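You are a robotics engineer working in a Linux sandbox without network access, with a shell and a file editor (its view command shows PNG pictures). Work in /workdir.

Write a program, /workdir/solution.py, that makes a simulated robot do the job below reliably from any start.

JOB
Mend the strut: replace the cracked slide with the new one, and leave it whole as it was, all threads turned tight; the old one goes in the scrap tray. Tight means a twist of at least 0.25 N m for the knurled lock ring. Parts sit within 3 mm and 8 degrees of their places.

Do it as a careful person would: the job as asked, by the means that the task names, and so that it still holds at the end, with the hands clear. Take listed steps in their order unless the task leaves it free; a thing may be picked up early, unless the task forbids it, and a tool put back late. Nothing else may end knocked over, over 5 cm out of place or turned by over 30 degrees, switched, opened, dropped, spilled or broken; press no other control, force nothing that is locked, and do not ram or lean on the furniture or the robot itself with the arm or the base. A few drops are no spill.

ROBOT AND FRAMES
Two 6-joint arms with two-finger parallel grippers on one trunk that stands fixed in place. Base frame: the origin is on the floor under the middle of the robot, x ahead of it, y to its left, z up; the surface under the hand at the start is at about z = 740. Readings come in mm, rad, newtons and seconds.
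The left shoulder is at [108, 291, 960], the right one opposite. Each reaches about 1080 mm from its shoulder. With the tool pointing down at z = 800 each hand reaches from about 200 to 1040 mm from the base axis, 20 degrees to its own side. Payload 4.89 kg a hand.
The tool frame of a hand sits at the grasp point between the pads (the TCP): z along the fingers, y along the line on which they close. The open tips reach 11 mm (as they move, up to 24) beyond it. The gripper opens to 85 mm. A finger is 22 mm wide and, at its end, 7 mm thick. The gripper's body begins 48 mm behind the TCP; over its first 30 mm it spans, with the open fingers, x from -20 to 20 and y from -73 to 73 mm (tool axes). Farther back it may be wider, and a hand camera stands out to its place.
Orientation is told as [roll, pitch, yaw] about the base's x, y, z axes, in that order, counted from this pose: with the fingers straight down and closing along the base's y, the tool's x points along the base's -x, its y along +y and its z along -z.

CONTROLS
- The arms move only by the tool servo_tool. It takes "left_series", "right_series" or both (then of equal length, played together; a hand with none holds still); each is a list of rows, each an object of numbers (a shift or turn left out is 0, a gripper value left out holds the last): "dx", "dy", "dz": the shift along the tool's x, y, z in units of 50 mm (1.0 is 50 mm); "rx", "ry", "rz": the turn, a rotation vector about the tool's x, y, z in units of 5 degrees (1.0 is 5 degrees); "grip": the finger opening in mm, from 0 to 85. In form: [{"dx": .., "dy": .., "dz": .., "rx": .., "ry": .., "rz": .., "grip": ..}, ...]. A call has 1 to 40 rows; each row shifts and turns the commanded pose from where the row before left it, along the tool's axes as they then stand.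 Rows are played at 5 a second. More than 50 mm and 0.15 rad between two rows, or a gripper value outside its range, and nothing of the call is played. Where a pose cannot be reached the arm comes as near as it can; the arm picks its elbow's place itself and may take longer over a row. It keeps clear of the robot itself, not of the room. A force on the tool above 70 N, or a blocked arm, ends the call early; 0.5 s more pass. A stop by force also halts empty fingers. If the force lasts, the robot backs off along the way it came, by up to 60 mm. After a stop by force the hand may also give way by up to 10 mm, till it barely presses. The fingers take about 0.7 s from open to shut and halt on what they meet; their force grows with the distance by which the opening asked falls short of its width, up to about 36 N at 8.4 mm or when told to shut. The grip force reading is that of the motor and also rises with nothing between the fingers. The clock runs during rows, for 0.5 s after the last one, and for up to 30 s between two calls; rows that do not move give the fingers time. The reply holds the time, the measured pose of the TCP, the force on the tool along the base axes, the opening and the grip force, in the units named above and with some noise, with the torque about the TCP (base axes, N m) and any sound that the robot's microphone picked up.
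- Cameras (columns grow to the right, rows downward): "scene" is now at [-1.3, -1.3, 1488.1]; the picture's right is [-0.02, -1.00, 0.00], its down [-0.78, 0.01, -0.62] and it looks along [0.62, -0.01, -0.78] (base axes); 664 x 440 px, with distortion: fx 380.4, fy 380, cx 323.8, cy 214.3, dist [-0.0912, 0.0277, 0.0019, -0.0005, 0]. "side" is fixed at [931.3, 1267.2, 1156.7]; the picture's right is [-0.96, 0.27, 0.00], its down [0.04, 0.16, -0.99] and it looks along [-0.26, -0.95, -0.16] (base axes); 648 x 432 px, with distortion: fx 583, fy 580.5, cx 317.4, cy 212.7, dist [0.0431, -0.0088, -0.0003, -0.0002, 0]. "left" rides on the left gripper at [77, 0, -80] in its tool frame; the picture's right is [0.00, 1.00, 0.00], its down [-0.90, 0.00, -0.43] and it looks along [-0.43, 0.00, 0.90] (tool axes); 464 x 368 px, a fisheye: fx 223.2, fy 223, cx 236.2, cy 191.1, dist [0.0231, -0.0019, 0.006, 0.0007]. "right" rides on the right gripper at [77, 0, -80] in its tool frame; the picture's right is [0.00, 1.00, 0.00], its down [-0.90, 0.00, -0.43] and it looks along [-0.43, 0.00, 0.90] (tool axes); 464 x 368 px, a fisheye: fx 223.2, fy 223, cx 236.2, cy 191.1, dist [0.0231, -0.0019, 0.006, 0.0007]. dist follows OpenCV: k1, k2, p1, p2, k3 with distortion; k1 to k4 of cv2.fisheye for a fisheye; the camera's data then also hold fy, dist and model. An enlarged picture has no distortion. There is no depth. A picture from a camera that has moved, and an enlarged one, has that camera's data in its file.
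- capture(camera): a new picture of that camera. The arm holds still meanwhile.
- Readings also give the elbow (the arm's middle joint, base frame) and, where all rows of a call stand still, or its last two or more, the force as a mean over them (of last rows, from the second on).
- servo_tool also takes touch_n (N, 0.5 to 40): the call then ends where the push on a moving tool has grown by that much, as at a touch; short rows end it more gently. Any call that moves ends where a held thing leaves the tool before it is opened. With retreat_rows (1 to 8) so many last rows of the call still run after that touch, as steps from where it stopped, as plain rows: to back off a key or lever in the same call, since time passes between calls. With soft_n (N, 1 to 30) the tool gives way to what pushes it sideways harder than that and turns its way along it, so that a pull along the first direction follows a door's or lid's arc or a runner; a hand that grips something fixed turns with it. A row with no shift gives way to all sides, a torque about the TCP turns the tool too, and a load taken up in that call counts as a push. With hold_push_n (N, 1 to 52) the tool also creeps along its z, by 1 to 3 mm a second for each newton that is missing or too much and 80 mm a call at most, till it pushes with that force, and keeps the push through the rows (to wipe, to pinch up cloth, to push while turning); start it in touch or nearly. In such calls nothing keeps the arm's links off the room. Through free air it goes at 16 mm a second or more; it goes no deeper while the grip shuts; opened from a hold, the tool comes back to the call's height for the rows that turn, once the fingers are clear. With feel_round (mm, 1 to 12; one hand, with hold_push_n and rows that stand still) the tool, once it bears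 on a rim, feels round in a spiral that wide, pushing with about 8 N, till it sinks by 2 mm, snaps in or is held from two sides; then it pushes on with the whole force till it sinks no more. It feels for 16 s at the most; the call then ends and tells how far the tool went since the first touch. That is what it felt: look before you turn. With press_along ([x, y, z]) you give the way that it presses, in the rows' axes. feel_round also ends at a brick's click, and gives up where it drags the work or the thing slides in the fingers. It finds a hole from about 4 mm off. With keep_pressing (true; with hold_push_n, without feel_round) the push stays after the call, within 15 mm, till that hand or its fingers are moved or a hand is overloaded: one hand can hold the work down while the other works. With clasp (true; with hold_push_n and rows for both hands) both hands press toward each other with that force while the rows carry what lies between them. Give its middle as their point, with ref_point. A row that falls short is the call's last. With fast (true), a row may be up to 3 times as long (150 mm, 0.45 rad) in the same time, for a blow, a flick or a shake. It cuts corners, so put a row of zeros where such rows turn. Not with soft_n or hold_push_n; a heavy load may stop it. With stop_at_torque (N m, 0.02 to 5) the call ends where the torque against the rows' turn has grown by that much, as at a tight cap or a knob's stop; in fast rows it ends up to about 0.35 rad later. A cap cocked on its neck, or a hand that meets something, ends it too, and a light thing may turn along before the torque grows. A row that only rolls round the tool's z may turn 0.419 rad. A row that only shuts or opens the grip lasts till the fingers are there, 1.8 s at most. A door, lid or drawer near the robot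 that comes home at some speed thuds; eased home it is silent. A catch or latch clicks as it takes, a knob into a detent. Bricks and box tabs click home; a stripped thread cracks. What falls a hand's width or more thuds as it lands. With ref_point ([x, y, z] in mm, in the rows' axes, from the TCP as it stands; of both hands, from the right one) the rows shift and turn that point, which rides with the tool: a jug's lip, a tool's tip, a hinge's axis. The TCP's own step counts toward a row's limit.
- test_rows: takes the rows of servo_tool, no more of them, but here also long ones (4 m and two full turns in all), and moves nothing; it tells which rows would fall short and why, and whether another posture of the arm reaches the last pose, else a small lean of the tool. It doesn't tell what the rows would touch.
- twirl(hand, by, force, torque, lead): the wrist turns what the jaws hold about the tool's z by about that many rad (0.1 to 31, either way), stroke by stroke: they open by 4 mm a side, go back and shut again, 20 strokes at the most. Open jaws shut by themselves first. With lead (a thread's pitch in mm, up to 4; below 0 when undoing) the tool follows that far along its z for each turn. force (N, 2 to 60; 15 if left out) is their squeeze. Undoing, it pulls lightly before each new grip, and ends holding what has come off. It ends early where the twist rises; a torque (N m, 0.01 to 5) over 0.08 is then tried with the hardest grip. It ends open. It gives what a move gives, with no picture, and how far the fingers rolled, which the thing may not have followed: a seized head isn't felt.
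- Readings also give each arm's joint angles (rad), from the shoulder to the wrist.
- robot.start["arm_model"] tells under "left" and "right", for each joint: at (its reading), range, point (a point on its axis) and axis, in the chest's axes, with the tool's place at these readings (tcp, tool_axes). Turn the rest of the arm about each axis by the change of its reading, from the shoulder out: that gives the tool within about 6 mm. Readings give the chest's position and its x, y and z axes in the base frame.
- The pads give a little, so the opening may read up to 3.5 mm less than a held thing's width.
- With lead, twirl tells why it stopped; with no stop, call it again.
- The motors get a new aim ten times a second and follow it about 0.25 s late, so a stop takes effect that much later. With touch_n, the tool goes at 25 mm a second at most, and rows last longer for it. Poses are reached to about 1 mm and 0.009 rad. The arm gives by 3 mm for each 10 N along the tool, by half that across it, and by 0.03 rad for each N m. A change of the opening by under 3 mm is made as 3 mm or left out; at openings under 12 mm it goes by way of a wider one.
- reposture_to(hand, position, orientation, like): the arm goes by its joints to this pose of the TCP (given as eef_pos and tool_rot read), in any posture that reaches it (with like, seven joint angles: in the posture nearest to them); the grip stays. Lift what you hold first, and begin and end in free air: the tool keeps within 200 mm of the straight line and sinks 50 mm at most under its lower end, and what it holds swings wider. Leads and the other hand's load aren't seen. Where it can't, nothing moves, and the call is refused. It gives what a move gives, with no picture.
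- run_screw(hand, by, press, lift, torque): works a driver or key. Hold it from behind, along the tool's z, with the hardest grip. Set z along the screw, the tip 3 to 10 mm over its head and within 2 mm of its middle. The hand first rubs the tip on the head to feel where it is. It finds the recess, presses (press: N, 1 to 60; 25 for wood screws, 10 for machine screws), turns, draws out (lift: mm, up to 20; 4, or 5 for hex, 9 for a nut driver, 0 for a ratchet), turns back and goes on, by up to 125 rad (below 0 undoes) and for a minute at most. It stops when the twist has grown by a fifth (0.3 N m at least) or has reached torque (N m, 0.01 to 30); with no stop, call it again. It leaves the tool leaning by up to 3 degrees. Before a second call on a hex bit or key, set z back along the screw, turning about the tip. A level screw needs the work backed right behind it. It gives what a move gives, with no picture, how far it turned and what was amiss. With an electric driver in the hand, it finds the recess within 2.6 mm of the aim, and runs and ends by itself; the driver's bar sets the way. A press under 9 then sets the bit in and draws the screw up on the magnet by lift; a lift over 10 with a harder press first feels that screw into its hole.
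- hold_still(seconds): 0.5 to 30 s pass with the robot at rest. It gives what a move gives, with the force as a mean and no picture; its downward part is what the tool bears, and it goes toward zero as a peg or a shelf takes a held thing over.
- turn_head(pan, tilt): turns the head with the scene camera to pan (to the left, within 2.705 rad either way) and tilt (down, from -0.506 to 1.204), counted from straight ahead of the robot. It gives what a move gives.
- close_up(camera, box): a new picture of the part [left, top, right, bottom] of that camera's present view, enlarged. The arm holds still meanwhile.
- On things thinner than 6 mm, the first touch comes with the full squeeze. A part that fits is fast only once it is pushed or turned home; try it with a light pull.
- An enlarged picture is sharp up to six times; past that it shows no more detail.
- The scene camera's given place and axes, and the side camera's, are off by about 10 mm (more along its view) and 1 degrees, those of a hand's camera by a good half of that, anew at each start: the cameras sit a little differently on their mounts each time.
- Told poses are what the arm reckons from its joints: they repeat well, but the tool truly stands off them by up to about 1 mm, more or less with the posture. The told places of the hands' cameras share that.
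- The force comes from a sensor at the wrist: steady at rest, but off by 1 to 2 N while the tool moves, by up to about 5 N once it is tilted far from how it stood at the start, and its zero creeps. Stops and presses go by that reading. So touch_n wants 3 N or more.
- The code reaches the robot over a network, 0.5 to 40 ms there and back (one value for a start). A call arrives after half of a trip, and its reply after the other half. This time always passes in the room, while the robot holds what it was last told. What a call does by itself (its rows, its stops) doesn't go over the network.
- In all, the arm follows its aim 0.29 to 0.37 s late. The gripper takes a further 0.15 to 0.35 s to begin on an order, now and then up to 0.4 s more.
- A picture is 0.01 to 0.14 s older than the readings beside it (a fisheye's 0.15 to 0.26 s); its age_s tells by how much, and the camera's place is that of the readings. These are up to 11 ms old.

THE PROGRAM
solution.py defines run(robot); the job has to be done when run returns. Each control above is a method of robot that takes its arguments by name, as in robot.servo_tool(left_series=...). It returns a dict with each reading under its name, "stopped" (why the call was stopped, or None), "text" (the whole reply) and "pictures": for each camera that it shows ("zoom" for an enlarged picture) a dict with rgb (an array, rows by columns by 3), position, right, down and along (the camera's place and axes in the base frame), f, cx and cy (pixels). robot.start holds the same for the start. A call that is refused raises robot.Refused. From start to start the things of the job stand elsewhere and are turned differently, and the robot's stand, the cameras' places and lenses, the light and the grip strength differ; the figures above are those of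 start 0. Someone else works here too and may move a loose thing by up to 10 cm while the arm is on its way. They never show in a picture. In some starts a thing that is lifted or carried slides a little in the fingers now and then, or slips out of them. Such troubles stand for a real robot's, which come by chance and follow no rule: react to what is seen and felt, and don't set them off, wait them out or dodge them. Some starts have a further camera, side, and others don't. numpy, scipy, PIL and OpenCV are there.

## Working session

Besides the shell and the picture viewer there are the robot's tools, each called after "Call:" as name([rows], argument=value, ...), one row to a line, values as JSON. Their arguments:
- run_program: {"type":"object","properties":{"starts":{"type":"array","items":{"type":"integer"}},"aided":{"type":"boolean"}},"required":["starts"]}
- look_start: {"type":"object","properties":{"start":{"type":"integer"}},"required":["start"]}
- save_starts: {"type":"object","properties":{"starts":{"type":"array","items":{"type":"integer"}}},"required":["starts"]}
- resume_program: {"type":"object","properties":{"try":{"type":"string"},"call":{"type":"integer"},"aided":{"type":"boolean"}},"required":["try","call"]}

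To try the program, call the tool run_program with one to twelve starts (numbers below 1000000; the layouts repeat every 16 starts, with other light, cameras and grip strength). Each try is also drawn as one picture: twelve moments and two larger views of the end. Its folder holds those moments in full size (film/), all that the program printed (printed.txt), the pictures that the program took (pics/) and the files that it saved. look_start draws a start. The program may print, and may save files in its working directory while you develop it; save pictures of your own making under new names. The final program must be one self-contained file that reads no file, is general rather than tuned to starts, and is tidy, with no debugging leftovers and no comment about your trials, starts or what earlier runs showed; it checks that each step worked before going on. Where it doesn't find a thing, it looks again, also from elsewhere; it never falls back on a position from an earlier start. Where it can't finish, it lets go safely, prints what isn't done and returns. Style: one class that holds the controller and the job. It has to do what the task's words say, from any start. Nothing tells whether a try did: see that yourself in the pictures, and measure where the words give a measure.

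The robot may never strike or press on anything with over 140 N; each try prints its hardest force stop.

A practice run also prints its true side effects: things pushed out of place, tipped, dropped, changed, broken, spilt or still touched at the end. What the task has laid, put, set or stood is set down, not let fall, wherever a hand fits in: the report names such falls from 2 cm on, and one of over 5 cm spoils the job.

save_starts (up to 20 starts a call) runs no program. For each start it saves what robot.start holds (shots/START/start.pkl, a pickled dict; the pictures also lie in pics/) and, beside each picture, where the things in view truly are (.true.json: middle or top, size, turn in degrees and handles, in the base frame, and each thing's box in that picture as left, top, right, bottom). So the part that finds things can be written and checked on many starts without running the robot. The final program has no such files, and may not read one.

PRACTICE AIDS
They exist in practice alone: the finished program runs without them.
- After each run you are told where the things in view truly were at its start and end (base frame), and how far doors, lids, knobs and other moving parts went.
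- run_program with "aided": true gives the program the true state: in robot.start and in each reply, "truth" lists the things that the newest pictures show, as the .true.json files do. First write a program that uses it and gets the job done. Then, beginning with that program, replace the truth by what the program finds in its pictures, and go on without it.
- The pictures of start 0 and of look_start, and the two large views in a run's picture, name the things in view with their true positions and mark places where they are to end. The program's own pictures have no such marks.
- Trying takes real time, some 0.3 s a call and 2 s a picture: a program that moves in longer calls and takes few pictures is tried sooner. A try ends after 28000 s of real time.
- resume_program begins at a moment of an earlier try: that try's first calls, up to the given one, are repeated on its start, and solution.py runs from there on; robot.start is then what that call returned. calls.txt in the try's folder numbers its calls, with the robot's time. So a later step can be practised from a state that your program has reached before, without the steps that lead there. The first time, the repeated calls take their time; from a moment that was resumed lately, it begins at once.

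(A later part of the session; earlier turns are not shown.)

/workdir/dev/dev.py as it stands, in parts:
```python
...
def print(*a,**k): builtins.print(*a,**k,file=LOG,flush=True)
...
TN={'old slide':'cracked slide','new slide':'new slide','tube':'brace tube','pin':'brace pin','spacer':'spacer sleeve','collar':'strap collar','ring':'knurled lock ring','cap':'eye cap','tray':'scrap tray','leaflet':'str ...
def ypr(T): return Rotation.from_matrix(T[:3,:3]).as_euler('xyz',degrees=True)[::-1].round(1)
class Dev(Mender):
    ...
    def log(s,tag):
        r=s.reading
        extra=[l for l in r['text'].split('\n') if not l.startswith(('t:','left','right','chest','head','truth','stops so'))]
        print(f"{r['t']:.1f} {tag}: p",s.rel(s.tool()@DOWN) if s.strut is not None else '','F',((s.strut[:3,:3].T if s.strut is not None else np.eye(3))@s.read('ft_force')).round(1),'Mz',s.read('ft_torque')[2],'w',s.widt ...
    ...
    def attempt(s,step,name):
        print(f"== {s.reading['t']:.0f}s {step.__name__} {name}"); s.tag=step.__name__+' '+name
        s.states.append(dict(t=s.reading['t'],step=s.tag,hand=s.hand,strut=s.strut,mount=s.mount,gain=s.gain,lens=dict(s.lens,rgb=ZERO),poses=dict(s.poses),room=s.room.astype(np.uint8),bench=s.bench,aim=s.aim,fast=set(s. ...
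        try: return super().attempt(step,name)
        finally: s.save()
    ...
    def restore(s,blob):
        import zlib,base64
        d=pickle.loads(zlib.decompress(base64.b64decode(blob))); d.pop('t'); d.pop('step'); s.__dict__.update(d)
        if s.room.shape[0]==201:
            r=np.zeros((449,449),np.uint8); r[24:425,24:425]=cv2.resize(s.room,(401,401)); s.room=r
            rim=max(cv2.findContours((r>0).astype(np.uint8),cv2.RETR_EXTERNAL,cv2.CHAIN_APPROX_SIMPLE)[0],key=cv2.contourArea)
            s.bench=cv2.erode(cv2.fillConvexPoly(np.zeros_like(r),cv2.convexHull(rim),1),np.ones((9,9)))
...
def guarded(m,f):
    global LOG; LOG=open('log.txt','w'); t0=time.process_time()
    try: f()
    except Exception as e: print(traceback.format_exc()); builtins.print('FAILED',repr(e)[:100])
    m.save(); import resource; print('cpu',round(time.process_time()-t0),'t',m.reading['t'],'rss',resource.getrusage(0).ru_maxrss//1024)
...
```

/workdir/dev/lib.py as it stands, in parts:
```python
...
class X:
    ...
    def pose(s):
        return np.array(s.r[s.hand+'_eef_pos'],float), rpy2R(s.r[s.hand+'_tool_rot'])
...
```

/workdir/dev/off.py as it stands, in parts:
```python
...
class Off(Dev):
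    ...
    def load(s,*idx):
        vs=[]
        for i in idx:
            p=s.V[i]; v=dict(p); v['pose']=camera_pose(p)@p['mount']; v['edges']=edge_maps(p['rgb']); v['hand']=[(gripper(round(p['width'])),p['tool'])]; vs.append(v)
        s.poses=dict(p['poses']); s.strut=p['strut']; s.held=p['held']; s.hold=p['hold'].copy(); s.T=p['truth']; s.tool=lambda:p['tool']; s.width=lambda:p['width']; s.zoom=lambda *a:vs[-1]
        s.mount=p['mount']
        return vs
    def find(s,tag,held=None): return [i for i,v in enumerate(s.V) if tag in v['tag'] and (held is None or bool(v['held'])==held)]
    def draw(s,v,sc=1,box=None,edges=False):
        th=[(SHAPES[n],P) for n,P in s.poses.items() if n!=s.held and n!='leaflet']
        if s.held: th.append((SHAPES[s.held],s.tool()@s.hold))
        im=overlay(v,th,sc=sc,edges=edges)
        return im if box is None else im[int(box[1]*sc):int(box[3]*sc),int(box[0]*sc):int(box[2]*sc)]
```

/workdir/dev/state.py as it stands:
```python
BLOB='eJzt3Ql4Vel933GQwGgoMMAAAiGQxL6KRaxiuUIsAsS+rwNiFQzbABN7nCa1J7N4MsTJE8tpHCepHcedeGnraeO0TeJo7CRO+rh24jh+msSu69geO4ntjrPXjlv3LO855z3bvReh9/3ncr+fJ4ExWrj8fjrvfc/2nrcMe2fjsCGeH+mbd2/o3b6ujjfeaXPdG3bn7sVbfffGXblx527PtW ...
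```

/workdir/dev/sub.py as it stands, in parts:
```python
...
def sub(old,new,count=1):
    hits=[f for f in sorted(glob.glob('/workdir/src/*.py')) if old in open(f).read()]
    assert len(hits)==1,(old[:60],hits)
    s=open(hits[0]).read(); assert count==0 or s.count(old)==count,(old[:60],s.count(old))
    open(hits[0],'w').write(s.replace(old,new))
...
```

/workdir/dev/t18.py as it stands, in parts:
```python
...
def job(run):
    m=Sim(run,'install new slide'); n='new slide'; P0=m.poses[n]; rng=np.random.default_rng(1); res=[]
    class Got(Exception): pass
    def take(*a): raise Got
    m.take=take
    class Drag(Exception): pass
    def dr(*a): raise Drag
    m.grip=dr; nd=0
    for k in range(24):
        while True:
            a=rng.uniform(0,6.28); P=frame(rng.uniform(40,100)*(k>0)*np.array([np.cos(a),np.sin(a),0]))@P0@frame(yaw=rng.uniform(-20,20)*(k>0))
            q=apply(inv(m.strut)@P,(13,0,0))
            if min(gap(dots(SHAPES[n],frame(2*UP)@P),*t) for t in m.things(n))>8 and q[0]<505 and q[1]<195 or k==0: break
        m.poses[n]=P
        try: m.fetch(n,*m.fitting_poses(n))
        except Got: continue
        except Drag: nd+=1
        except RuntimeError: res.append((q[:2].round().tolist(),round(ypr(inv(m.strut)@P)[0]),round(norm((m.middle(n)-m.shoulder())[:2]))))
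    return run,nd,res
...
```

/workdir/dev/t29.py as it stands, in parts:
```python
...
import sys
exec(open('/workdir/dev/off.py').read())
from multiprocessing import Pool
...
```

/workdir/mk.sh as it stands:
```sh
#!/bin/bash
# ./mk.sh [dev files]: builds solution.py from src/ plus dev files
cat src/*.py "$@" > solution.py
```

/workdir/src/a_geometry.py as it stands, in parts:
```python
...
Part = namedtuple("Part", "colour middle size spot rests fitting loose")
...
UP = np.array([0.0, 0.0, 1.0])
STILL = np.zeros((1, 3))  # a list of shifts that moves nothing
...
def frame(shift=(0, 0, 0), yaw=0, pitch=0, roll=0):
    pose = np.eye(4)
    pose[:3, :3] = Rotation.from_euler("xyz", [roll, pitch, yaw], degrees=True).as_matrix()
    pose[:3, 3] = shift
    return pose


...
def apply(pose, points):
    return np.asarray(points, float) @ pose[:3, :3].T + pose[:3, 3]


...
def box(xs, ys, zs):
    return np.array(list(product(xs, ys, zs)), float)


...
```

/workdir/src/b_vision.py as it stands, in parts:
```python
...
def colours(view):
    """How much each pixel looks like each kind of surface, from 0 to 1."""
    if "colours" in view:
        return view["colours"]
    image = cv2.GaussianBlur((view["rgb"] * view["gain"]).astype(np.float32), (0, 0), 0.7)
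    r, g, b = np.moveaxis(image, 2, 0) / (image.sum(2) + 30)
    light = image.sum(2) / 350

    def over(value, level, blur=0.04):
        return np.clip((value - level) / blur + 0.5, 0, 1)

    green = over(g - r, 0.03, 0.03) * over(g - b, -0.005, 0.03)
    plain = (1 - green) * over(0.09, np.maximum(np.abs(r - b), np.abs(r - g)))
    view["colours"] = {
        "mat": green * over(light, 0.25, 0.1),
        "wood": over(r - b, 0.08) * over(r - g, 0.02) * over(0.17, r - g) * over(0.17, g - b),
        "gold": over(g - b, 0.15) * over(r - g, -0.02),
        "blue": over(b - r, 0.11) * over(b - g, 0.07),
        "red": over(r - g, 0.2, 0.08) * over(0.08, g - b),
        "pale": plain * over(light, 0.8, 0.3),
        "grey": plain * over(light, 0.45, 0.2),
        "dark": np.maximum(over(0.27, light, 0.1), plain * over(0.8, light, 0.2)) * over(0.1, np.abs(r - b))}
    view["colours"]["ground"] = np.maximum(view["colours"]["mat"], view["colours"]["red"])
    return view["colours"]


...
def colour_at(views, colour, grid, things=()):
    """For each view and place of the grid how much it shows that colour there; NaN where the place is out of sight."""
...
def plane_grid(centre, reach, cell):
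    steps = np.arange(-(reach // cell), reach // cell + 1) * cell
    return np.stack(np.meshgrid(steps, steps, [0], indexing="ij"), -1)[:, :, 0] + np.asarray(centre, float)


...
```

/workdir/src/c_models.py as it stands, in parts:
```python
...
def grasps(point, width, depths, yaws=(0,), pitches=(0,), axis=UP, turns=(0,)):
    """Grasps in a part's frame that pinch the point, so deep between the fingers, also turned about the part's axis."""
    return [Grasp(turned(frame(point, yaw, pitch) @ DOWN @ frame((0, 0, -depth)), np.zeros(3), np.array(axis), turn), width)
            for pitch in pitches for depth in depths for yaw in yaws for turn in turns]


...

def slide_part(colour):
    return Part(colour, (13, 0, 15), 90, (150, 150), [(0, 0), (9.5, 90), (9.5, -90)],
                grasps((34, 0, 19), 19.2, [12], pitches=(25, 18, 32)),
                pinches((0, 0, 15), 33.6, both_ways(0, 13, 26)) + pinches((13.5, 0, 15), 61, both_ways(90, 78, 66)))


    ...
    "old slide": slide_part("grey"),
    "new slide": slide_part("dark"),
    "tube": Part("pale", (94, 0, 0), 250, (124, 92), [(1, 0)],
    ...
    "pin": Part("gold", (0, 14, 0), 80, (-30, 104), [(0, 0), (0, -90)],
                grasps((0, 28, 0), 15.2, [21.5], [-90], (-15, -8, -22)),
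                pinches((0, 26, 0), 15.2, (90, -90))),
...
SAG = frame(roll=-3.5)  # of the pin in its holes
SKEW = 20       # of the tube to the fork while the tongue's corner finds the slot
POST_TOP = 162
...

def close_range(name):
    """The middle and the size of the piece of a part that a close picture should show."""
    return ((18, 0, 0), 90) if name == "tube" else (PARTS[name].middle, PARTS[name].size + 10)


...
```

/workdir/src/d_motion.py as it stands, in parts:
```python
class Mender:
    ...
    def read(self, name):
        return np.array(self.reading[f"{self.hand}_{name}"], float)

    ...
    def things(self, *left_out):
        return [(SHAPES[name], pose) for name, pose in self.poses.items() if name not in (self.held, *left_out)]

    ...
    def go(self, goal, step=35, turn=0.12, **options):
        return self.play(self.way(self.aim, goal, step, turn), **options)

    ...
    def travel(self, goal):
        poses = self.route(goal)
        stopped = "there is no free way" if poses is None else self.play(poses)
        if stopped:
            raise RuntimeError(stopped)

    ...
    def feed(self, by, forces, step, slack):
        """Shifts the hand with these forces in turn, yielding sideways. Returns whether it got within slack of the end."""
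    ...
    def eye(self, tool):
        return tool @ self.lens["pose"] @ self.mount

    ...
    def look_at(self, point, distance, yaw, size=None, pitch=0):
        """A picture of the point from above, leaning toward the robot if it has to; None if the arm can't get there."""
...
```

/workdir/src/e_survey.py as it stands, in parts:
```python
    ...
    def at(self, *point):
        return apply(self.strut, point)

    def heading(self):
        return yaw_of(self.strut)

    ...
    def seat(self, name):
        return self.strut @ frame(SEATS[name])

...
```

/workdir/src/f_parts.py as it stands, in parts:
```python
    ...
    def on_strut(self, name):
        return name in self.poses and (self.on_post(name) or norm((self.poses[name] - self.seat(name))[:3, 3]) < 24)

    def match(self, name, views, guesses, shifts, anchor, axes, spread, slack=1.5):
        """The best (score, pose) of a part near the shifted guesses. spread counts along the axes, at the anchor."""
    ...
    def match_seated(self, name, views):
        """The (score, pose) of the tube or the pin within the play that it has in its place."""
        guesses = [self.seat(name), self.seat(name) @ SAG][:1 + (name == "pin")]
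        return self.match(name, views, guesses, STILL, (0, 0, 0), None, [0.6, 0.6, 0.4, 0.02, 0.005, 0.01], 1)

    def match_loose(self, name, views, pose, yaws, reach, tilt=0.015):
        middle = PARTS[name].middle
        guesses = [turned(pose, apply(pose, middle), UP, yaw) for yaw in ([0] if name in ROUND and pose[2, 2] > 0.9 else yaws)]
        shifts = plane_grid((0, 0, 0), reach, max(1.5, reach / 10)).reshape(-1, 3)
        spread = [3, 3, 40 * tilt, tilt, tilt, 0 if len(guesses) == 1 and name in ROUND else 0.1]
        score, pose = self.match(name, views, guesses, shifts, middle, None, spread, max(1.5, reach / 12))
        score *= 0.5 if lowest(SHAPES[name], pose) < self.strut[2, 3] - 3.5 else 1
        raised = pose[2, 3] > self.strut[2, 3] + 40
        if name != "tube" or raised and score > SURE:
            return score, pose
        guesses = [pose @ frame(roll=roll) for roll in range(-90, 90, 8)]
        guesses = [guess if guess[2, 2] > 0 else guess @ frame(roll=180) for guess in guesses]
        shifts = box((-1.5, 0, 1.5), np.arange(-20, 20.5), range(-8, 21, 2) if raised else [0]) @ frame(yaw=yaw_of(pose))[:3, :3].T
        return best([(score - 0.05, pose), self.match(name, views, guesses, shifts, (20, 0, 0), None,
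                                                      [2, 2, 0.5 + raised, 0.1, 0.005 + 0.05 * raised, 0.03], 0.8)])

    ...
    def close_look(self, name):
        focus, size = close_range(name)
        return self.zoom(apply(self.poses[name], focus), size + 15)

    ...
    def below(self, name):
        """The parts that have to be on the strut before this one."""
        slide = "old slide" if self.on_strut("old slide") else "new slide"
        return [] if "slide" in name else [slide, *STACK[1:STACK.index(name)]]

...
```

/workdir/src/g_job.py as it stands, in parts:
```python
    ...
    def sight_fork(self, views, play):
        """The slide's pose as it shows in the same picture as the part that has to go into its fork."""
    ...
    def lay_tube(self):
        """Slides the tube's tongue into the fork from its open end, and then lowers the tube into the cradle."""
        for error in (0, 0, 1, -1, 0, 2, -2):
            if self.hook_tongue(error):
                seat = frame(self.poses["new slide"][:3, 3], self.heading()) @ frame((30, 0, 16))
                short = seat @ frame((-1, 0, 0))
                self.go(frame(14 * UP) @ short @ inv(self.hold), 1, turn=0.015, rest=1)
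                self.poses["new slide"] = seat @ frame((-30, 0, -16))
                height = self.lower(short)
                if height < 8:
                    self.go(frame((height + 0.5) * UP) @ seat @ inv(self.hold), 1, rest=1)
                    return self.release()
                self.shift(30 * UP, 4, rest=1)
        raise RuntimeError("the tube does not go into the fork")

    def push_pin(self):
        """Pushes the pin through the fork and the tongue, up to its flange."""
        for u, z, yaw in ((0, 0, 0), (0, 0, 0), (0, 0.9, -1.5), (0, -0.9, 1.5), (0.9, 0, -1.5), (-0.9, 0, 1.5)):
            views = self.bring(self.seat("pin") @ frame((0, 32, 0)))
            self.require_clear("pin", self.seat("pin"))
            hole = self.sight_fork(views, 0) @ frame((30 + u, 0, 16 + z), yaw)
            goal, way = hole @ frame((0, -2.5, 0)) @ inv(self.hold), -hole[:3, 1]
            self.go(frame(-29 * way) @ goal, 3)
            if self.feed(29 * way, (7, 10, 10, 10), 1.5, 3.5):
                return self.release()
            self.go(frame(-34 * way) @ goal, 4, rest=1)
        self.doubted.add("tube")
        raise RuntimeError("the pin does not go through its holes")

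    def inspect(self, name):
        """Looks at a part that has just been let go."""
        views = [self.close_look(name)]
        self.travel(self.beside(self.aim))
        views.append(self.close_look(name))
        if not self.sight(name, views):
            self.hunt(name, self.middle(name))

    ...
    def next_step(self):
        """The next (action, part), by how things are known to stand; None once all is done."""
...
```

```bash
cd /workdir && cat dev/off.py; du -sh runs; df -h . | tail -1; ls runs/049_start64; for r in runs/04[389]_start* runs/039_start*; do awk '/^== /{s=$3" "$4} s=="install tube" && /ease f3/{printf "%s ", $5} s=="install tube" && /seated tube/{printf "| "} END{print ""}' $r/log.txt | sed "s#^#$(basename $r): #"; done | tr '\n' ';' | cut -c1-2500
```

```text
import sys,glob,pickle,json
exec(''.join(open(f).read() for f in sorted(glob.glob('/workdir/src/*.py')))+open('/workdir/dev/dev.py').read())
src=open('/workdir/dev/vt.py').read(); exec(src[src.index('def overlay'):src.index("exec(open('/workdir/src/c_models")])
class Off(Dev):
    def __init__(s,run):
        f=open(f'/workdir/runs/{run}/views.pkl','rb'); s.V=[]; s.views=[]; s.blocked=[]
        while f.peek(1):
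            x=pickle.load(f); s.V+=x if isinstance(x,list) else [x]
    def load(s,*idx):
        vs=[]
        for i in idx:
            p=s.V[i]; v=dict(p); v['pose']=camera_pose(p)@p['mount']; v['edges']=edge_maps(p['rgb']); v['hand']=[(gripper(round(p['width'])),p['tool'])]; vs.append(v)
        s.poses=dict(p['poses']); s.strut=p['strut']; s.held=p['held']; s.hold=p['hold'].copy(); s.T=p['truth']; s.tool=lambda:p['tool']; s.width=lambda:p['width']; s.zoom=lambda *a:vs[-1]
        s.mount=p['mount']
        return vs
    def find(s,tag,held=None): return [i for i,v in enumerate(s.V) if tag in v['tag'] and (held is None or bool(v['held'])==held)]
    def draw(s,v,sc=1,box=None,edges=False):
        th=[(SHAPES[n],P) for n,P in s.poses.items() if n!=s.held and n!='leaflet']
        if s.held: th.append((SHAPES[s.held],s.tool()@s.hold))
        im=overlay(v,th,sc=sc,edges=edges)
        return im if box is None else im[int(box[1]*sc):int(box[3]*sc),int(box[0]*sc):int(box[2]*sc)]
6.2G	runs
/dev/vda        252G  7.8G   74G  10% /
calls.txt
film
film.png
log.txt
pics
printed.txt
solution.py
states.pkl
views.pkl
043_start17: ;043_start36: 6.2: | ;043_start37: 5.3: | ;043_start38: 6.4: | ;043_start39: 6.8: | ;043_start40: 10.2: | ;043_start41: 7.6: | ;043_start42: 4.3: | ;043_start43: 7.5: | | 7.4: | ;043_start44: 4.7: | ;043_start45: 9.6: | ;043_start46: 3.9: | ;048_start47: 5.3: | ;048_start48: 2.1: | ;048_start49: 7.6: | 4.4: | ;048_start50: 4.4: | ;048_start51: 9.4: | ;048_start52: 5.9: 2.7: | ;048_start53: 5.5: 10.5: | ;048_start54: 6.4: | | 6.9: | ;048_start55: 8.4: | ;048_start56: 4.2: | ;049_start50: 3.5: | ;049_start57: 4.7: | ;049_start58: 9.6: | ;049_start59: 6.6: | ;049_start60: 8.7: | ;049_start61: 9.3: | ;049_start62: 3.5: | ;049_start63: 4.5: 3.9: 7.0: 3.8: 4.3: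 4.5: 4.0: ;049_start64: 7.8: | | 5.0: 7.3: 2.7: | ;049_start65: 4.0: | ;039_start1: 3.8: | ;039_start10: 4.9: | ;039_start11: 4.7: | ;039_start13: 5.9: | ;039_start15: 2.5: | ;039_start17: | ;039_start18: 4.8: 8.3: | ;039_start4: 4.2: 3.6: 4.1: 7.4: | ;039_start5: 5.9: | ;039_start6: 9.2: | | | ;039_start7: 6.1: | ;039_start8: 7.4: | ;
```

```bash
cd /workdir && cat > dev/t30.py <<'E'
import pickle,glob,sys,numpy as np
np.set_printoptions(precision=1,suppress=True,linewidth=200)
rows=[]
for r in sorted(sum((glob.glob('/workdir/runs/'+a+'_start*') for a in sys.argv[1:]),[])):
    try: f=open(r+'/views.pkl','rb')
    except: continue
    if 'Traceback' in open(r+'/log.txt').read() or 'cpu' not in open(r+'/log.txt').read(): continue
    first=None
    while f.peek(1):
        x=pickle.load(f)
        if isinstance(x,list): x=x[-1] if first else x[0]
        if first is None and 'eye cap' in x['truth']: first=x['truth']
    last=x['truth']
    y=np.radians(first['brace tube']['yaw']-180); R=np.array([[np.cos(y),np.sin(y),0],[-np.sin(y),np.cos(y),0],[0,0,1]])
    o=[]
    for a,b in (('new slide','cracked slide'),('brace tube',)*2,('brace pin',)*2,('strap collar',)*2):
        o+=[*(R@(np.array(last[a]['centre'])-first[b]['centre']))[:2],(last[a]['yaw']-first[b]['yaw']+90)%180-90]
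    rows.append(o); print(r[-11:],np.array(o))
rows=np.array(rows); print('mean',rows.mean(0)); print('sd',rows.std(0)); print('max',np.abs(rows).max(0))
E
python3 dev/t30.py 043 048 049
```

```text
043_start36 [-1. -1. -2. -0. -1.  0. -1. -2.  1.  0.  0.  0.]
043_start37 [-0.7 -0.7 -2.   0.7 -0.7  0.  -0.  -1.4  0.  -0.7 -0.7 -1. ]
043_start38 [-0.  -1.4 -2.  -0.  -1.4  0.  -0.  -1.4  0.   0.   0.   0. ]
043_start39 [ 0.7 -0.7 -2.  -0.  -1.4  0.  -0.  -1.4  0.   0.   0.   0. ]
043_start41 [-0.7 -0.7 -1.   0.   0.   0.  -0.  -1.4  0.   0.   0.   0. ]
043_start42 [-1.  0. -2.  0.  0.  1. -1. -1.  0.  0.  0.  0.]
043_start43 [-1. -1. -2. -0. -1.  0. -0. -1.  1.  0.  1.  0.]
043_start44 [-0.7 -0.7 -2.   0.7 -0.7  0.  -0.  -1.4  0.  -0.7 -0.7  0. ]
043_start45 [-1. -1. -2.  0. -1.  0. -1. -2.  1.  0.  1.  0.]
043_start46 [-0.7 -0.7 -2.  -0.  -1.4  0.  -0.  -1.4  0.   0.7 -0.7  0. ]
048_start47 [0.  0.  0.  0.7 0.7 0.  0.  0.  1.  0.  0.  0. ]
048_start48 [-0.7 -0.7 -2.   0.7 -0.7  0.  -0.  -1.4  1.   0.   0.   0. ]
048_start49 [-1. -1. -1.  0. -1.  0.  0. -2.  0.  0.  1.  0.]
048_start51 [ 0.  0. -1.  0.  1.  0.  0.  0.  0.  0.  1.  0.]
048_start52 [-1.  0. -1. -0. -1.  0. -0. -1.  0.  0.  0. -1.]
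048_start53 [-0.7 -0.7 -2.  -0.7 -0.7  0.  -0.7 -0.7  1.  -0.7  0.7  0. ]
048_start54 [-1.4 -1.4 -2.  -0.7 -2.1  0.  -0.7 -2.1  0.   0.   0.   0. ]
048_start55 [ 0.7 -0.7 -2.   0.7 -0.7  0.   0.7 -0.7  0.  -0.7  0.7  0. ]
048_start56 [-1. -1. -2. -0. -1.  1. -0. -2.  0.  0.  1.  0.]
049_start50 [-1. -1. -2.  0. -1.  0.  0. -2.  0.  0. -1.  0.]
049_start57 [-0.7 -0.7 -2.   0.7 -0.7  0.  -0.  -1.4  1.   0.   0.   0. ]
049_start58 [-1. -1. -2.  0.  0.  1. -1. -2.  0.  0.  1.  0.]
049_start59 [-1. -1. -2.  0. -1.  0. -1. -2.  1.  0.  1.  0.]
049_start60 [-0.7 -0.7 -2.   0.7 -0.7  0.  -0.  -1.4  0.  -0.  -1.4 -1. ]
049_start61 [-1. -1. -2. -0. -1.  0. -0. -2.  0.  0.  1.  0.]
049_start62 [-0.7 -0.7 -2.  -0.  -1.4  0.  -0.7 -0.7  1.   0.7  0.7  0. ]
049_start65 [-1. -1. -2.  0. -1.  0.  0. -2.  0.  0.  0. -1.]
mean [-0.7 -0.8 -1.8  0.1 -0.8  0.1 -0.2 -1.4  0.3 -0.1  0.2 -0.1]
sd [0.5 0.4 0.5 0.4 0.6 0.3 0.5 0.6 0.5 0.3 0.7 0.4]
max [1.4 1.4 2.  0.7 2.1 1.  1.  2.1 1.  0.7 1.4 1. ]
```

```bash
cd /workdir && cat > dev/t31.py <<'E'
exec(open('/workdir/dev/off.py').read())
import glob,os
for r in sorted(glob.glob('/workdir/runs/049_*')+glob.glob('/workdir/runs/048_*')):
    o=Off(os.path.basename(r))
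    idx=[i for i in o.find('install tube',False) if i>1 and o.V[i-2]['held']=='tube' and not o.V[i-1]['held'] and 'model' not in o.V[i]]
    for i in idx[:1]:
        vs=o.load(i-1,i)
        if not o.on_strut('tube'): continue
        out=[]
        for p in (0,-2,-4.2):
            sc,P=o.match('tube',vs,[o.seat('tube')@frame(pitch=p)],STILL,(0,0,0),None,[0.6,0.6,0.4,0.02,0.005,0.01],1)
            out.append(f'{sc:.2f} ({ypr(inv(o.strut)@P)[1]})')
        print(os.path.basename(r),out,o.T['brace tube']['tilt'])
        if 'start64' in r: cv2.imwrite('/workdir/view/t31.png',np.hstack([cv2.resize(o.draw(v),(600,600)) for v in vs])[...,::-1])
E
python3 dev/t31.py
```

```text
048_start47 ['0.65 (-0.1)', '0.58 (-1.9)', '0.52 (-4.1)'] 0
048_start48 ['0.57 (-0.1)', '0.60 (-1.8)', '0.54 (-4.0)'] 0
048_start49 ['0.49 (-0.1)', '0.54 (-2.0)', '0.48 (-4.2)'] 0
048_start50 ['0.61 (-0.1)', '0.63 (-1.9)', '0.58 (-3.9)'] 0
048_start51 ['0.66 (-0.1)', '0.62 (-1.9)', '0.57 (-4.0)'] 0
048_start52 ['0.60 (-0.1)', '0.52 (-2.0)', '0.44 (-4.1)'] 0
048_start53 ['0.58 (-0.3)', '0.56 (-2.0)', '0.54 (-4.2)'] 0
048_start54 ['0.53 (0.1)', '0.49 (-1.9)', '0.44 (-4.1)'] 0
048_start55 ['0.61 (-0.2)', '0.62 (-1.9)', '0.58 (-4.0)'] 0
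048_start56 ['0.60 (-0.1)', '0.58 (-2.0)', '0.53 (-4.1)'] 0
049_start50 ['0.64 (-0.2)', '0.58 (-2.0)', '0.59 (-4.0)'] 0
049_start57 ['0.63 (-0.1)', '0.63 (-1.8)', '0.56 (-4.1)'] 0
049_start58 ['0.60 (-0.1)', '0.59 (-1.8)', '0.52 (-4.1)'] 0
049_start59 ['0.63 (-0.1)', '0.62 (-1.9)', '0.58 (-4.0)'] 0
049_start60 ['0.62 (-0.1)', '0.63 (-1.9)', '0.59 (-4.0)'] 0
049_start61 ['0.64 (-0.2)', '0.63 (-1.9)', '0.57 (-4.0)'] 0
049_start62 ['0.65 (-0.0)', '0.61 (-1.9)', '0.56 (-4.1)'] 0
049_start64 ['0.54 (-0.1)', '0.55 (-2.1)', '0.60 (-4.4)'] 4
049_start65 ['0.60 (-0.1)', '0.62 (-1.9)', '0.55 (-4.1)'] 0
```

```bash
cd /workdir && cat > dev/t32.py <<'E'
exec(open('/workdir/dev/off.py').read())
import glob,os
FL=frame((0,0,30),roll=180)
ims=[]
for r in sorted(glob.glob('/workdir/runs/049_*')):
    o=Off(os.path.basename(r))
    idx=[i for i in o.find('install new slide',False)+o.find('scrap',False) if 'model' not in o.V[i] and 'model' not in o.V[i-1] and not o.V[i-1]['held'] and o.V[i-1]['tag']==o.V[i]['tag']]
    for i in idx[:7] if '63' in r else idx[::3]:
        vs=o.load(i-1,i); n='new slide' if 'new' in o.V[i]['tag'] else 'old slide'
        t=o.T[TN[n]]
        P=frame(t['centre'],t['yaw']+180)@frame((-13.7,0,-15))
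        out=[]
        for F in (np.eye(4),FL):
            sc,Q=o.match(n,vs,[P@F],plane_grid((0,0,0),3,1).reshape(-1,3),(13,0,15),None,[3,3,0.6,.015,.015,.1],1.5)
            out.append(round(sc,2))
        print(os.path.basename(r),i,n,*out,t['tilt'])
        if ('63' in r and t['tilt']>90 and len(ims)<4): ims+=[cv2.resize(v['rgb'],(400,400)) for v in vs]
        if '64' in r and n=='new slide' and len(ims)<6: ims+=[cv2.resize(v['rgb'],(400,400)) for v in vs]
cv2.imwrite('/workdir/view/t32.png',np.vstack([np.hstack(ims[:3]),np.hstack(ims[3:6])])[...,::-1])
E
python3 dev/t32.py
```

```text
049_start50 65 new slide 0.67 0.63 0
049_start50 59 old slide 0.7 0.73 0
049_start57 39 new slide 0.76 0.75 0
049_start57 37 old slide 0.78 0.72 0
049_start58 39 new slide 0.66 0.65 0
049_start58 33 old slide 0.72 0.76 0
049_start59 40 new slide 0.65 0.68 0
049_start59 34 old slide 0.67 0.7 0
049_start60 39 new slide 0.77 0.76 0
049_start60 37 old slide 0.74 0.73 0
049_start61 38 new slide 0.73 0.66 0
049_start61 32 old slide 0.69 0.67 0
049_start62 42 new slide 0.74 0.68 0
049_start62 40 old slide 0.76 0.73 0
049_start63 42 new slide 0.72 0.68 0
049_start63 43 new slide 0.7 0.67 0
049_start63 44 new slide 0.7 0.72 0
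049_start63 47 new slide 0.72 0.74 0
049_start63 51 new slide 0.7 0.67 180
049_start63 52 new slide 0.55 0.6 180
049_start63 53 new slide 0.67 0.75 180
049_start64 39 new slide 0.8 0.76 0
049_start64 118 new slide 0.65 0.72 3
049_start64 121 new slide 0.7 0.74 3
049_start64 37 old slide 0.77 0.76 0
049_start65 39 new slide 0.75 0.77 0
049_start65 37 old slide 0.77 0.73 0
```

View /workdir/view/t32.png

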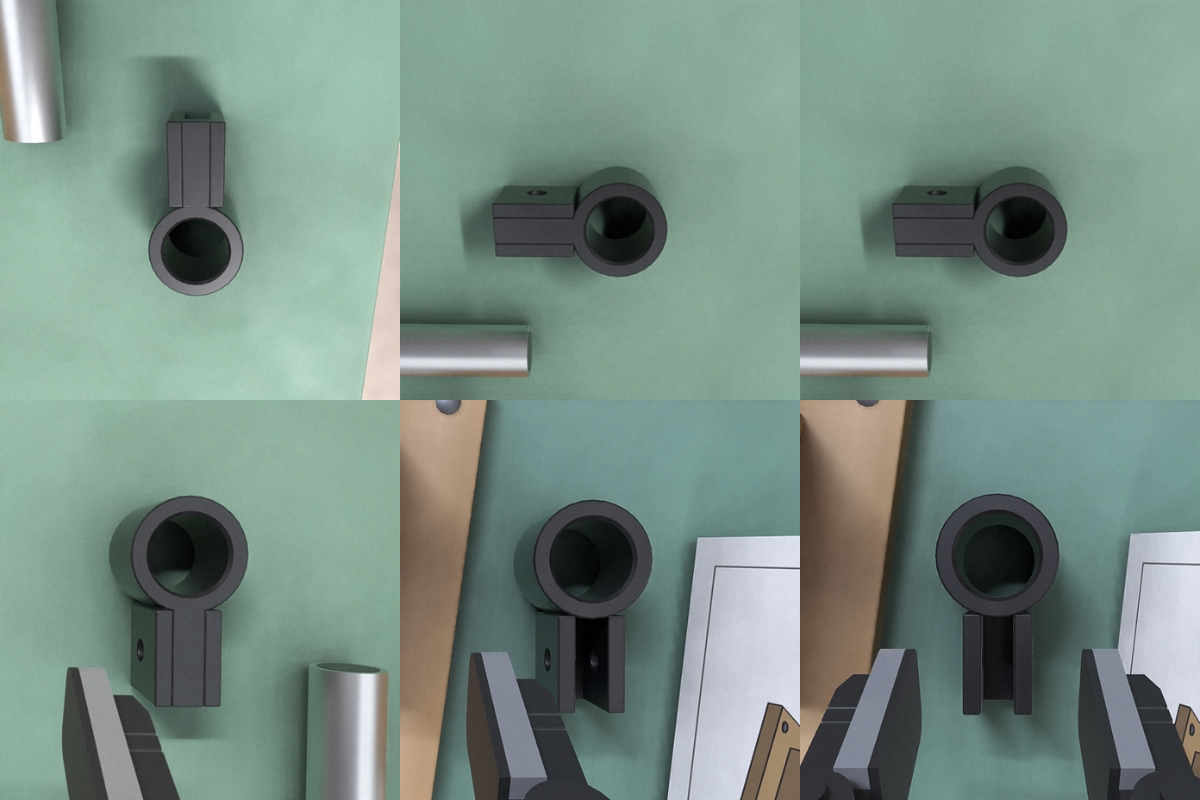

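```bash
cd /workdir && cat > dev/t33.py <<'E'
exec(open('/workdir/dev/off.py').read())
import glob,os
for r in sorted(glob.glob('/workdir/runs/04[389]_*')+glob.glob('/workdir/runs/039_*')):
    try: o=Off(os.path.basename(r))
    except Exception as e: continue
    n='new slide'
    idx=[i for i in [i for i,v in enumerate(o.V) if v['tag']==''][-1:]+o.find('install new slide',False) if 'model' not in o.V[i] and 'model' not in o.V[i-1] and not o.V[i-1]['held'] and o.V[i-1]['tag']==o.V[i]['tag']]
    out=[]
    for i in idx[:9]:
        vs=o.load(i-1,i); t=o.T[TN[n]]
        if 20<t['tilt']<160: continue
        P=frame(t['centre'],t['yaw']+180)@frame((-13.7,0,-15))
        sc,Q=o.match(n,vs,[P],plane_grid((0,0,0),3,1).reshape(-1,3),(13,0,15),None,[3,3,0.6,.015,.015,.1],1.5)
        if sc<0.45: continue
        for v in vs: colours(v)['light']=cv2.GaussianBlur(v['rgb'].astype(np.float32),(0,0),0.7).sum(2)
        L=colour_at(vs,'light',apply(Q,box(range(22,41,2),(-7,7,-2,0,2),[29.5])).reshape(-1,5,3),o.things(n,'stand'))
        ratio=np.nanmedian(L[...,2:].mean(-1)/L[...,:2].mean(-1),axis=1)
        out.append(('F' if t['tilt']>90 else '')+'/'.join(f'{x:.2f}' for x in ratio))
    print(os.path.basename(r)[4:],*out)
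E
python3 -W ignore dev/t33.py
```

```text
start1 0.02/0.18 0.10/0.23 0.69/0.11
start10 0.70/0.36 0.57/0.93 0.06/0.26 0.55/0.11
start11 0.27/0.63 0.57/1.94 0.08/0.18 0.47/0.10
start13 0.08/0.27 0.54/0.16 0.16/0.07 0.05/0.23 0.24/0.16 0.16/0.06 0.09/0.47 0.83/0.13
start15 0.11/0.08 0.17/0.07 0.09/0.11 0.14/0.09 0.09/0.11 0.11/0.10 0.14/0.56 0.53/0.17
start17 0.03/0.18 0.12/0.33 0.48/0.13
start18 0.08/0.39 1.41/2.21 0.17/0.73 0.97/0.18
start4 0.09/0.33 0.05/0.09 0.06/0.70 0.81/0.09
start5 1.28/0.41 0.61/1.76 0.12/0.67 0.59/0.13
start6 0.87/0.17 0.10/0.48 0.48/0.15
start7 1.37/2.23 1.23/2.62 0.16/0.63 0.57/0.16
start8 0.04/0.09 0.16/0.58 0.59/0.12
start17 0.03/0.18 0.04/0.06
start36 0.11/0.33 0.10/0.13 0.12/0.75 1.00/0.16
start37 1.23/0.34 1.48/2.13 0.08/0.57 0.49/0.11
start38 0.83/0.24 0.15/0.63 nan/nan 0.87/0.33 0.33/0.17 0.17/0.64 0.59/0.16
start39 1.39/2.23 2.06/2.71 0.14/0.54 0.48/0.14
start40 0.03/0.10 0.17/0.57 0.44/0.11
start41 0.22/0.17 0.14/0.26 0.54/0.16
start42 0.86/0.41 0.57/0.95 0.10/0.31 0.57/0.09
start43 0.26/0.64 0.23/0.21 0.09/0.31 0.59/0.14
start44 0.19/0.15 0.14/0.50 0.54/0.15
start45 0.06/0.26 0.51/0.15 0.06/0.29 0.54/0.11
start46 0.16/0.16 0.16/0.31 0.11/0.62 0.61/0.11 0.11/0.53 0.51/0.15
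start47 0.12/0.09 0.15/0.07 0.11/0.62 0.54/0.13
start48 0.27/0.20 0.14/0.52 0.50/0.13
start49 0.03/0.22 0.10/0.34 0.49/0.11 0.11/0.53 0.47/0.11
start50 0.04/0.25 1.80/2.10 0.08/0.75 0.72/0.09
start51 0.03/0.09 0.02/0.07 0.11/0.86 1.00/0.13
start52 0.12/0.33 0.05/0.13 0.09/0.76 0.85/0.14
start53 1.05/0.32 1.05/1.72 0.69/0.19 0.21/0.40 0.40/1.03 0.11/0.59 0.51/0.15
start54 0.80/0.16 0.15/0.57 0.57/0.17
start55 1.49/2.76 1.26/3.04 0.08/0.62 0.55/0.11
start56 0.05/0.14 0.21/0.58 0.56/0.14
start50 0.04/0.24 1.85/2.07 0.08/0.74 0.71/0.08
start57 0.16/0.13 0.12/0.26 0.63/0.14
start58 0.69/0.32 0.92/0.87 0.10/0.17 0.70/0.11
start59 0.28/0.63 0.19/0.19 0.07/0.33 0.51/0.09
start60 0.21/0.18 0.13/0.52 0.54/0.18
start61 0.09/0.32 0.42/0.12 0.07/0.33 0.50/0.13
start62 0.06/0.16 0.20/0.19 0.50/0.10
start63 0.12/0.10 0.16/0.08 0.06/0.07 0.07/0.11 0.10/0.63 F1.00/1.00 F1.00/1.01 F1.00/1.00 F1.03/1.00
start64 0.20/0.21 0.15/0.45 0.51/0.12 3.33/2.87 2.82/1.90 1.80/2.16 2.16/2.54 2.53/3.06 0.56/0.11
start65 0.03/0.27 0.10/0.25 0.75/0.15
```

```bash
cd /workdir && sed -i 's#ratio=np.nanmedian(L.*#ratio=np.nanmedian(np.log(L.max(-1)/L.min(-1)),axis=1)#; s#(-7,7,-2,0,2)#(-7,7,-2.5,0,2.5)#; s#astype(np.float32),(0,0),0.7).sum(2)#astype(np.float32),(0,0),1.2).sum(2)+15#; s#^        out.append(.*#        out.append(("F" if t["tilt"]>90 else "")+f"{np.nanmax(ratio):.2f}")#; s#^    print(os.path.basename(r)\[4:\],\*out)#    print(os.path.basename(r)[9:],*sorted(out)[:2],*[x for x in out if "F" in x],end=" | ")#' dev/t33.py && python3 -W ignore dev/t33.py
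```

```text
1 1.78 2.01 | 10 1.14 1.57 | 11 0.91 1.67 | 13 1.65 1.97 | 15 1.49 1.81 | 17 1.72 1.94 | 18 0.80 1.70 | 4 2.02 2.30 | 5 0.91 1.22 | 6 1.71 1.73 | 7 0.90 0.94 | 8 1.70 1.86 | 17 2.69 2.99 | 36 1.92 2.12 | 37 0.95 1.27 | 38 1.40 1.46 | 39 0.86 0.97 | 40 1.82 2.15 | 41 1.58 1.81 | 42 1.12 1.43 | 43 1.45 1.70 | 44 1.61 1.88 | 45 1.69 1.98 | 46 1.91 1.93 | 47 2.12 2.17 | 48 1.64 1.90 | 49 1.74 1.84 | 50 0.94 2.02 | 51 1.79 1.96 | 52 2.04 2.10 | 53 0.92 1.38 | 54 1.63 1.63 | 55 0.98 1.06 | 56 1.53 2.00 | 50 0.94 2.07 | 57 1.67 1.90 | 58 0.86 1.49 | 59 1.45 1.86 | 60 1.47 1.78 | 61 1.79 1.92 | 62 1.76 1.95 | 63 2.03 2.20 F0.09 F0.09 F0.03 F0.11 | 64 0.89 1.09 | 65 1.84 1.94 | 
```

```bash
cd /workdir && for r in runs/0{2[3-9],3,4}*_start*; do [ -f $r/log.txt ] && awk -v R=$(basename $r) '/^== /{s=$3" "$4" "$5} /play LOST/{p=$0; sub(/.*: p /,"",p); sub(/\] .*/,"]",p); w=1} w&&/HUNT|can.t be found/{x=$0; sub(/.*HUNT /,"",x); sub(/err.*tilt/,"tilt",x); print R,s,p,"->",x; w=0}' $r/log.txt; done 2>/dev/null | sed 's/  */ /g; s/\[ /[/g' | awk '!seen[$2 $3 $4 $5 $6]++' | sort -k3,3 | cut -c1-150; cat dev/x5.py dev/cfg.py
```

```text
048_start50 remove collar [99.8 152.1 207.7] -> collar [-0.1 0.1 98.5] [-167.2 0. 0. ] tilt 0
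048_start52 remove collar [120.3 152.6 98.7] -> collar [116.2 151.5 -0.2] [-0.4 0.3 -0.2] tilt 0
048_start53 remove collar [44.8 96.2 217. ] -> collar [34.6 90.7 0.9] [49.9 0.4 0.3] tilt 180
049_start50 remove collar [0.5 5.2 194.5] -> collar [-0.4 0.1 104. ] [-21.1 0.1 0. ] tilt 0
049_start62 remove collar [-84.6 -0.9 92.1] -> collar [-96.9 -1.7 1.3] [-1.5 0.4 0.2] tilt 0
049_start63 remove collar [-81.5 1.1 215.6] -> collar [-93.3 3.4 1.1] [1.4 0.2 -0. ] tilt 0
043_start46 install new slide [280.2 22.1 171.8] -> new slide [371. 30.5 -0.5] [-124.7 0.3 -0.1] tilt 0
048_start53 install new slide [376.6 -5.5 73.4] -> new slide [351.4 -7.3 -0.1] [8. 0.2 0.4] tilt 0
049_start63 install new slide [89.5 101. 100.6] -> new slide [266.9 148.9 0.1] [179.9 -0.2 0.7] tilt 180
043_start40 remove ring [-84.5 -0.2 127. ] -> ring [-98.6 29.8 -0.3] [-0. -0.2 0.9] tilt 180
044_start40 remove ring [-0.3 -0.5 171.2] -> ring [-0.1 0. 122.7] [-0. -0. 0.] tilt 0
044_start40 remove ring [0. -0.4 170.5] -> ring [-0.2 0.1 122.7] [-0. -0. 0.] tilt 0
048_start48 remove ring [-83.3 0.6 67.2] -> ring [-82.4 0.2 0.5] [0. 0.1 0. ] tilt 0
048_start50 remove ring [-85. -0.5 66.6] -> ring [-86.3 -0.8 0.4] [0. 0.3 0.5] tilt 0
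048_start49 install tube [109.9 58.2 99.4] -> tube [20.1 88.5 15.8] [1.8 1.4 -16.5] tilt 20
049_start50 remove tube [-135.4 119.3 64.5] -> tube [-133.4 188.8 11.2] [-90.8 -0.9 -18.4] tilt 19
049_start63 install tube [125.7 17.2 100.4] -> tube [103.8 -60.5 27.2] [64.6 1.7 48. ] tilt 51
049_start63 install tube [97.4 92.3 70.2] -> tube [27.7 93.3 15.1] [-0.6 1.1 -14. ] tilt 17
def run(robot):
    m=Dev(robot); m.restore(BLOB)
    def get(n):
        for _ in range(4):
            try:
                m.tag='get '+n; m.fetch(n,m.seat(n)); return True
            except RuntimeError as e:
                print('  !',n,e)
                if "can't" in str(e) and _>0: return False
                try: m.recover()
                except RuntimeError as e: print('  !!',e)
        return False
    def f():
        names=list(NAMES); t0=m.reading['t']
        for k,(b,off) in enumerate(TRIALS):
            if not names or m.reading['t']>t0+LIMIT: break
            n=names[k%len(names)]
            if not get(n): names.remove(n); print('GIVEUP',n); continue
            seat=m.seat(n); over=frame(UP*(m.at(0,0,POST_TOP+18)-seat[:3,3])[2])@seat
            try: m.bring(over)
            except RuntimeError as e: print('  ! bring',e); m.recover(); continue
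            m.shift((m.strut@frame(yaw=b))[:3,0]*off); place=m.tool()[:3,3]
            m.play([],grip=m.width()+20,rest=8); m.held=None; m.poses.pop(n); m.T.pop(TN[n],None)
            m.shift(60*UP); m.look_at(m.at(-60,30,0),450,m.heading()); robot.capture(camera='scene')
            t=m.T.get(TN[n]); p=apply(inv(m.strut),t['centre']).round() if t else None
            print(f"DROP {m.reading['t']:.0f} {n} bearing {b} off {off} ->",p,t and t['tilt'])
            if p is not None and p[2]<-30: names.remove(n); continue
            try: m.tag='hunt '+n; m.hunt(n,place); print('  found',m.rel(m.poses[n]),m.err(n,m.poses[n]))
            except RuntimeError as e: print('  ! hunt',e); names.remove(n)
            m.save()
    guarded(m,f)
NAMES=['ring','spacer','collar','cap']; LIMIT=900
TRIALS=[(180,85),(155,85),(180,85),(130,85),(180,50),(180,35),(180,20),(180,50),(180,35),(180,20),(180,50),(180,35),(180,20),(180,50),(180,35),(180,20)]
```

```bash
cd /workdir && cat dev/sub.py && cat > /tmp/e1.py <<'E'
exec(open('dev/sub.py').read())
sub('''        "grey": plain * over(light, 0.45, 0.2),
''','''        "grey": plain * over(light, 0.45, 0.2),
        "light": np.log(light + 0.04),
''')
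sub('''def slide_part(colour):
    return Part(colour, (13, 0, 15), 90, (150, 150), [(0, 0), (9.5, 90), (9.5, -90)],''','''def slide_part(colour, *rests):
    return Part(colour, (13, 0, 15), 90, (150, 150), [(0, 0), (9.5, 90), (9.5, -90), *rests],''')
sub('"new slide": slide_part("dark"),','"new slide": slide_part("dark", (0, 180)),')
sub('''def close_range(name):''','''def which_way_up(views, pose, things):
    """A standing slide's pose, turned over if need be: its slot is open at the top only, and shows in light and shade."""
    over = frame((0, 0, 30), roll=180)
    upright = pose if pose[2, 2] > 0 else pose @ over
    across = apply(upright, box(range(22, 41, 2), (-7, -2.5, 0, 2.5, 7), [29.5])).reshape(-1, 5, 3)
    contrasts = [row[np.isfinite(row)] for row in np.ptp(colour_at(views, "light", across, things), axis=2)]
    contrasts = [np.median(row) for row in contrasts if len(row) > 4]
    return pose if not contrasts else upright if max(contrasts) > 0.35 else upright @ over


def close_range(name):''')
sub('''        raised = pose[2, 3] > self.strut[2, 3] + 40
''','''        if name == "new slide" and abs(pose[2, 2]) > 0.9:
            return score, which_way_up(views, pose, self.things(name, "stand", "tray"))
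        raised = pose[2, 3] > self.strut[2, 3] + 40
''')
sub('''                grasps((0, 28, 0), 15.2, [21.5], [-90], (-15, -8, -22)),''','''                [grasp for y in (28, 32) for grasp in grasps((0, y, 0), 15.2, [21.5], [-90], (-15, -8, -22))],''')
sub('''        guesses = [self.seat(name), self.seat(name) @ SAG][:1 + (name == "pin")]
''','''        guesses = [self.seat(name), self.seat(name) @ (SAG if name == "pin" else PERCH)]
''')
sub('''SKEW = 20 ''','''PERCH = frame(pitch=-4.2)  # of the tube when its far end stays on the cradle's rim
SKEW = 20 ''')
sub('''                short = seat @ frame((-1, 0, 0))
''','''                short = seat @ frame((-2.2, 0, 0))
''')
sub('''self.go(frame((height + 0.5) * UP) @ seat @ inv(self.hold), 1, rest=1)''','''self.go(short @ frame((1.6, 0, height + 0.5)) @ inv(self.hold), 1, rest=1)''')
sub('''            hole = self.sight_fork(views, 0) @ frame((30 + u, 0, 16 + z), yaw)
            goal, way = hole @ frame((0, -2.5, 0)) @ inv(self.hold), -hole[:3, 1]
''','''            fork = inv(self.strut) @ self.sight_fork(views, 0)
            hole = self.strut @ frame(fork[:3, 3] * [1, 0, 1] + [30 + u, 0, 16 + z], yaw)
            goal, way = hole @ frame((0, -1.6, 0)) @ inv(self.hold), -hole[:3, 1]
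''')
sub("if self.feed(29 * way, (7, 10, 10, 10), 1.5, 3.5):","if self.feed(29 * way, (7, 10, 10, 10), 1.5, 3):")
sub('''        """Looks at a part that has just been let go."""
        views = [self.close_look(name)]
        self.travel(self.beside(self.aim))
''','''        """Looks at a part that has just been let go, and at both ends of the tube."""
        views, beside = [self.close_look(name)], self.beside(self.aim)
        if name == "tube":
            views += filter(None, [self.look_at(self.at(215, 0, 68), 180, self.heading() - 90, 90, 15)])
        self.travel(beside)
''')
E
python3 /tmp/e1.py && cat dev/x4.py dev/resume.py && python3 dev/resume.py 049_start63 "install new slide" 2; grep -n "^==" runs/049_start63/log.txt | head -14
```

```text
import glob
def sub(old,new,count=1):
    hits=[f for f in sorted(glob.glob('/workdir/src/*.py')) if old in open(f).read()]
    assert len(hits)==1,(old[:60],hits)
    s=open(hits[0]).read(); assert count==0 or s.count(old)==count,(old[:60],s.count(old))
    open(hits[0],'w').write(s.replace(old,new))
def redef(name,new):
    """replace a whole def (method or function) by new text"""
    import re
    for f in sorted(glob.glob('/workdir/src/*.py')):
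        L=open(f).read().split('\n')
        for i,l in enumerate(L):
            m=re.match(r'( *)def '+name+r'\(',l)
            if m and len(m[1])==len(new.lstrip('\n'))-len(new.lstrip()) or (m and not new.strip()):
                j=i+1
                while j<len(L) and (not L[j].strip() or len(L[j])-len(L[j].lstrip())>len(m[1])): j+=1
                k=j
                while not L[k-1].strip(): k-=1
                L[i:(k if new.strip() else j)]=new.strip('\n').split('\n') if new.strip() else []
                open(f,'w').write('\n'.join(L)); return
    raise KeyError(name)
def run(robot):
    m=Dev(robot); m.restore(BLOB); guarded(m,m.mend)
# usage: python3 dev/resume.py RUN "step name"  -> writes dev/state.py (BLOB), prints call number
import sys,pickle,zlib,base64,re
S=pickle.load(open(f'/workdir/runs/{sys.argv[1]}/states.pkl','rb')); d=[x for x in S if x['step']==sys.argv[2]][int(sys.argv[3]) if len(sys.argv)>3 else 0]
open('/workdir/dev/state.py','w').write('BLOB=%r\n'%base64.b64encode(zlib.compress(pickle.dumps(d,4))).decode())
L=open(f'/workdir/runs/{sys.argv[1]}/calls.txt').read().split('\n')
print(d['t'],[l[:60] for l in L if any(abs(float(x)-d['t'])<0.11 for x in re.findall(r'(\d+\.\d+) s',l))])
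467.0 ['246 467.0 s servo_tool', '247 467.0 s close_up']
8:== 59s remove cap
13:== 96s remove ring
19:== 191s remove collar
32:== 231s remove spacer
36:== 268s remove pin
42:== 295s remove tube
47:== 326s scrap old slide
53:== 381s install new slide
60:== 401s install new slide
77:== 467s install new slide
83:== 513s install tube
103:== 614s install new slide
109:== 653s install tube
129:== 754s install tube
```

```bash
cd /workdir && cat > dev/x6.py <<'E'
def run(robot):
    m=Dev(robot); m.restore(BLOB)
    def f():
        for _ in range(12):
            step=m.next_step()
            if step[1]==STOP: break
            m.attempt(*step)
    guarded(m,f)
STOP='spacer'
E
./mk.sh dev/dev.py dev/state.py dev/x6.py
```

```text
(no output)
```

Call:
resume_program(try="049_start63", call=247, aided=true)

```text
start 63: the program ran to its end; ended at 667 s after 117 calls; force stops 0; side effects: none; picture: runs/050_start63/film.png
truly, at the start (base frame, mm): new slide middle [1014.0, 488.0, 755.0], turned -83.0 degrees; brace tube middle [777.0, 218.0, 808.0], turned -135.0 degrees; brace pin middle [703.0, 159.0, 808.0], turned -135.0 degrees; spacer sleeve middle [689.0, 131.0, 833.0], turned -135.0 degrees; strap collar middle [682.0, 124.0, 851.0], turned -135.0 degrees; knurled lock ring middle [689.0, 131.0, 866.0], turned -135.0 degrees; eye cap middle [689.0, 131.0, 907.0], turned -135.0 degrees; cracked slide middle [699.0, 140.0, 807.0], turned -135.0 degrees; scrap tray top [479.0, 95.0, 744.0], turned -137.0 degrees; scrap tray middle [479.0, 95.0, 755.0], turned -137.0 degrees
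truly, at the end (base frame, mm): new slide middle [699.0, 139.0, 807.0], turned -137.0 degrees; brace tube middle [777.0, 217.0, 808.0], turned -135.0 degrees; brace pin middle [703.0, 159.0, 808.0], turned -134.0 degrees; spacer sleeve middle [582.0, 165.0, 751.0], turned -135.0 degrees; strap collar middle [614.0, 60.0, 747.0], turned -134.0 degrees; knurled lock ring middle [611.0, 266.0, 748.0], turned 8.0 degrees; eye cap middle [532.0, 200.0, 767.0], turned -135.0 degrees; cracked slide middle [479.0, 94.0, 759.0], turned -135.0 degrees; scrap tray top [479.0, 95.0, 744.0], turned -137.0 degrees; strut leaflet middle [866.0, -11.0, 873.0], turned -130.0 degrees; scrap tray middle [479.0, 95.0, 755.0], turned -137.0 degrees
```

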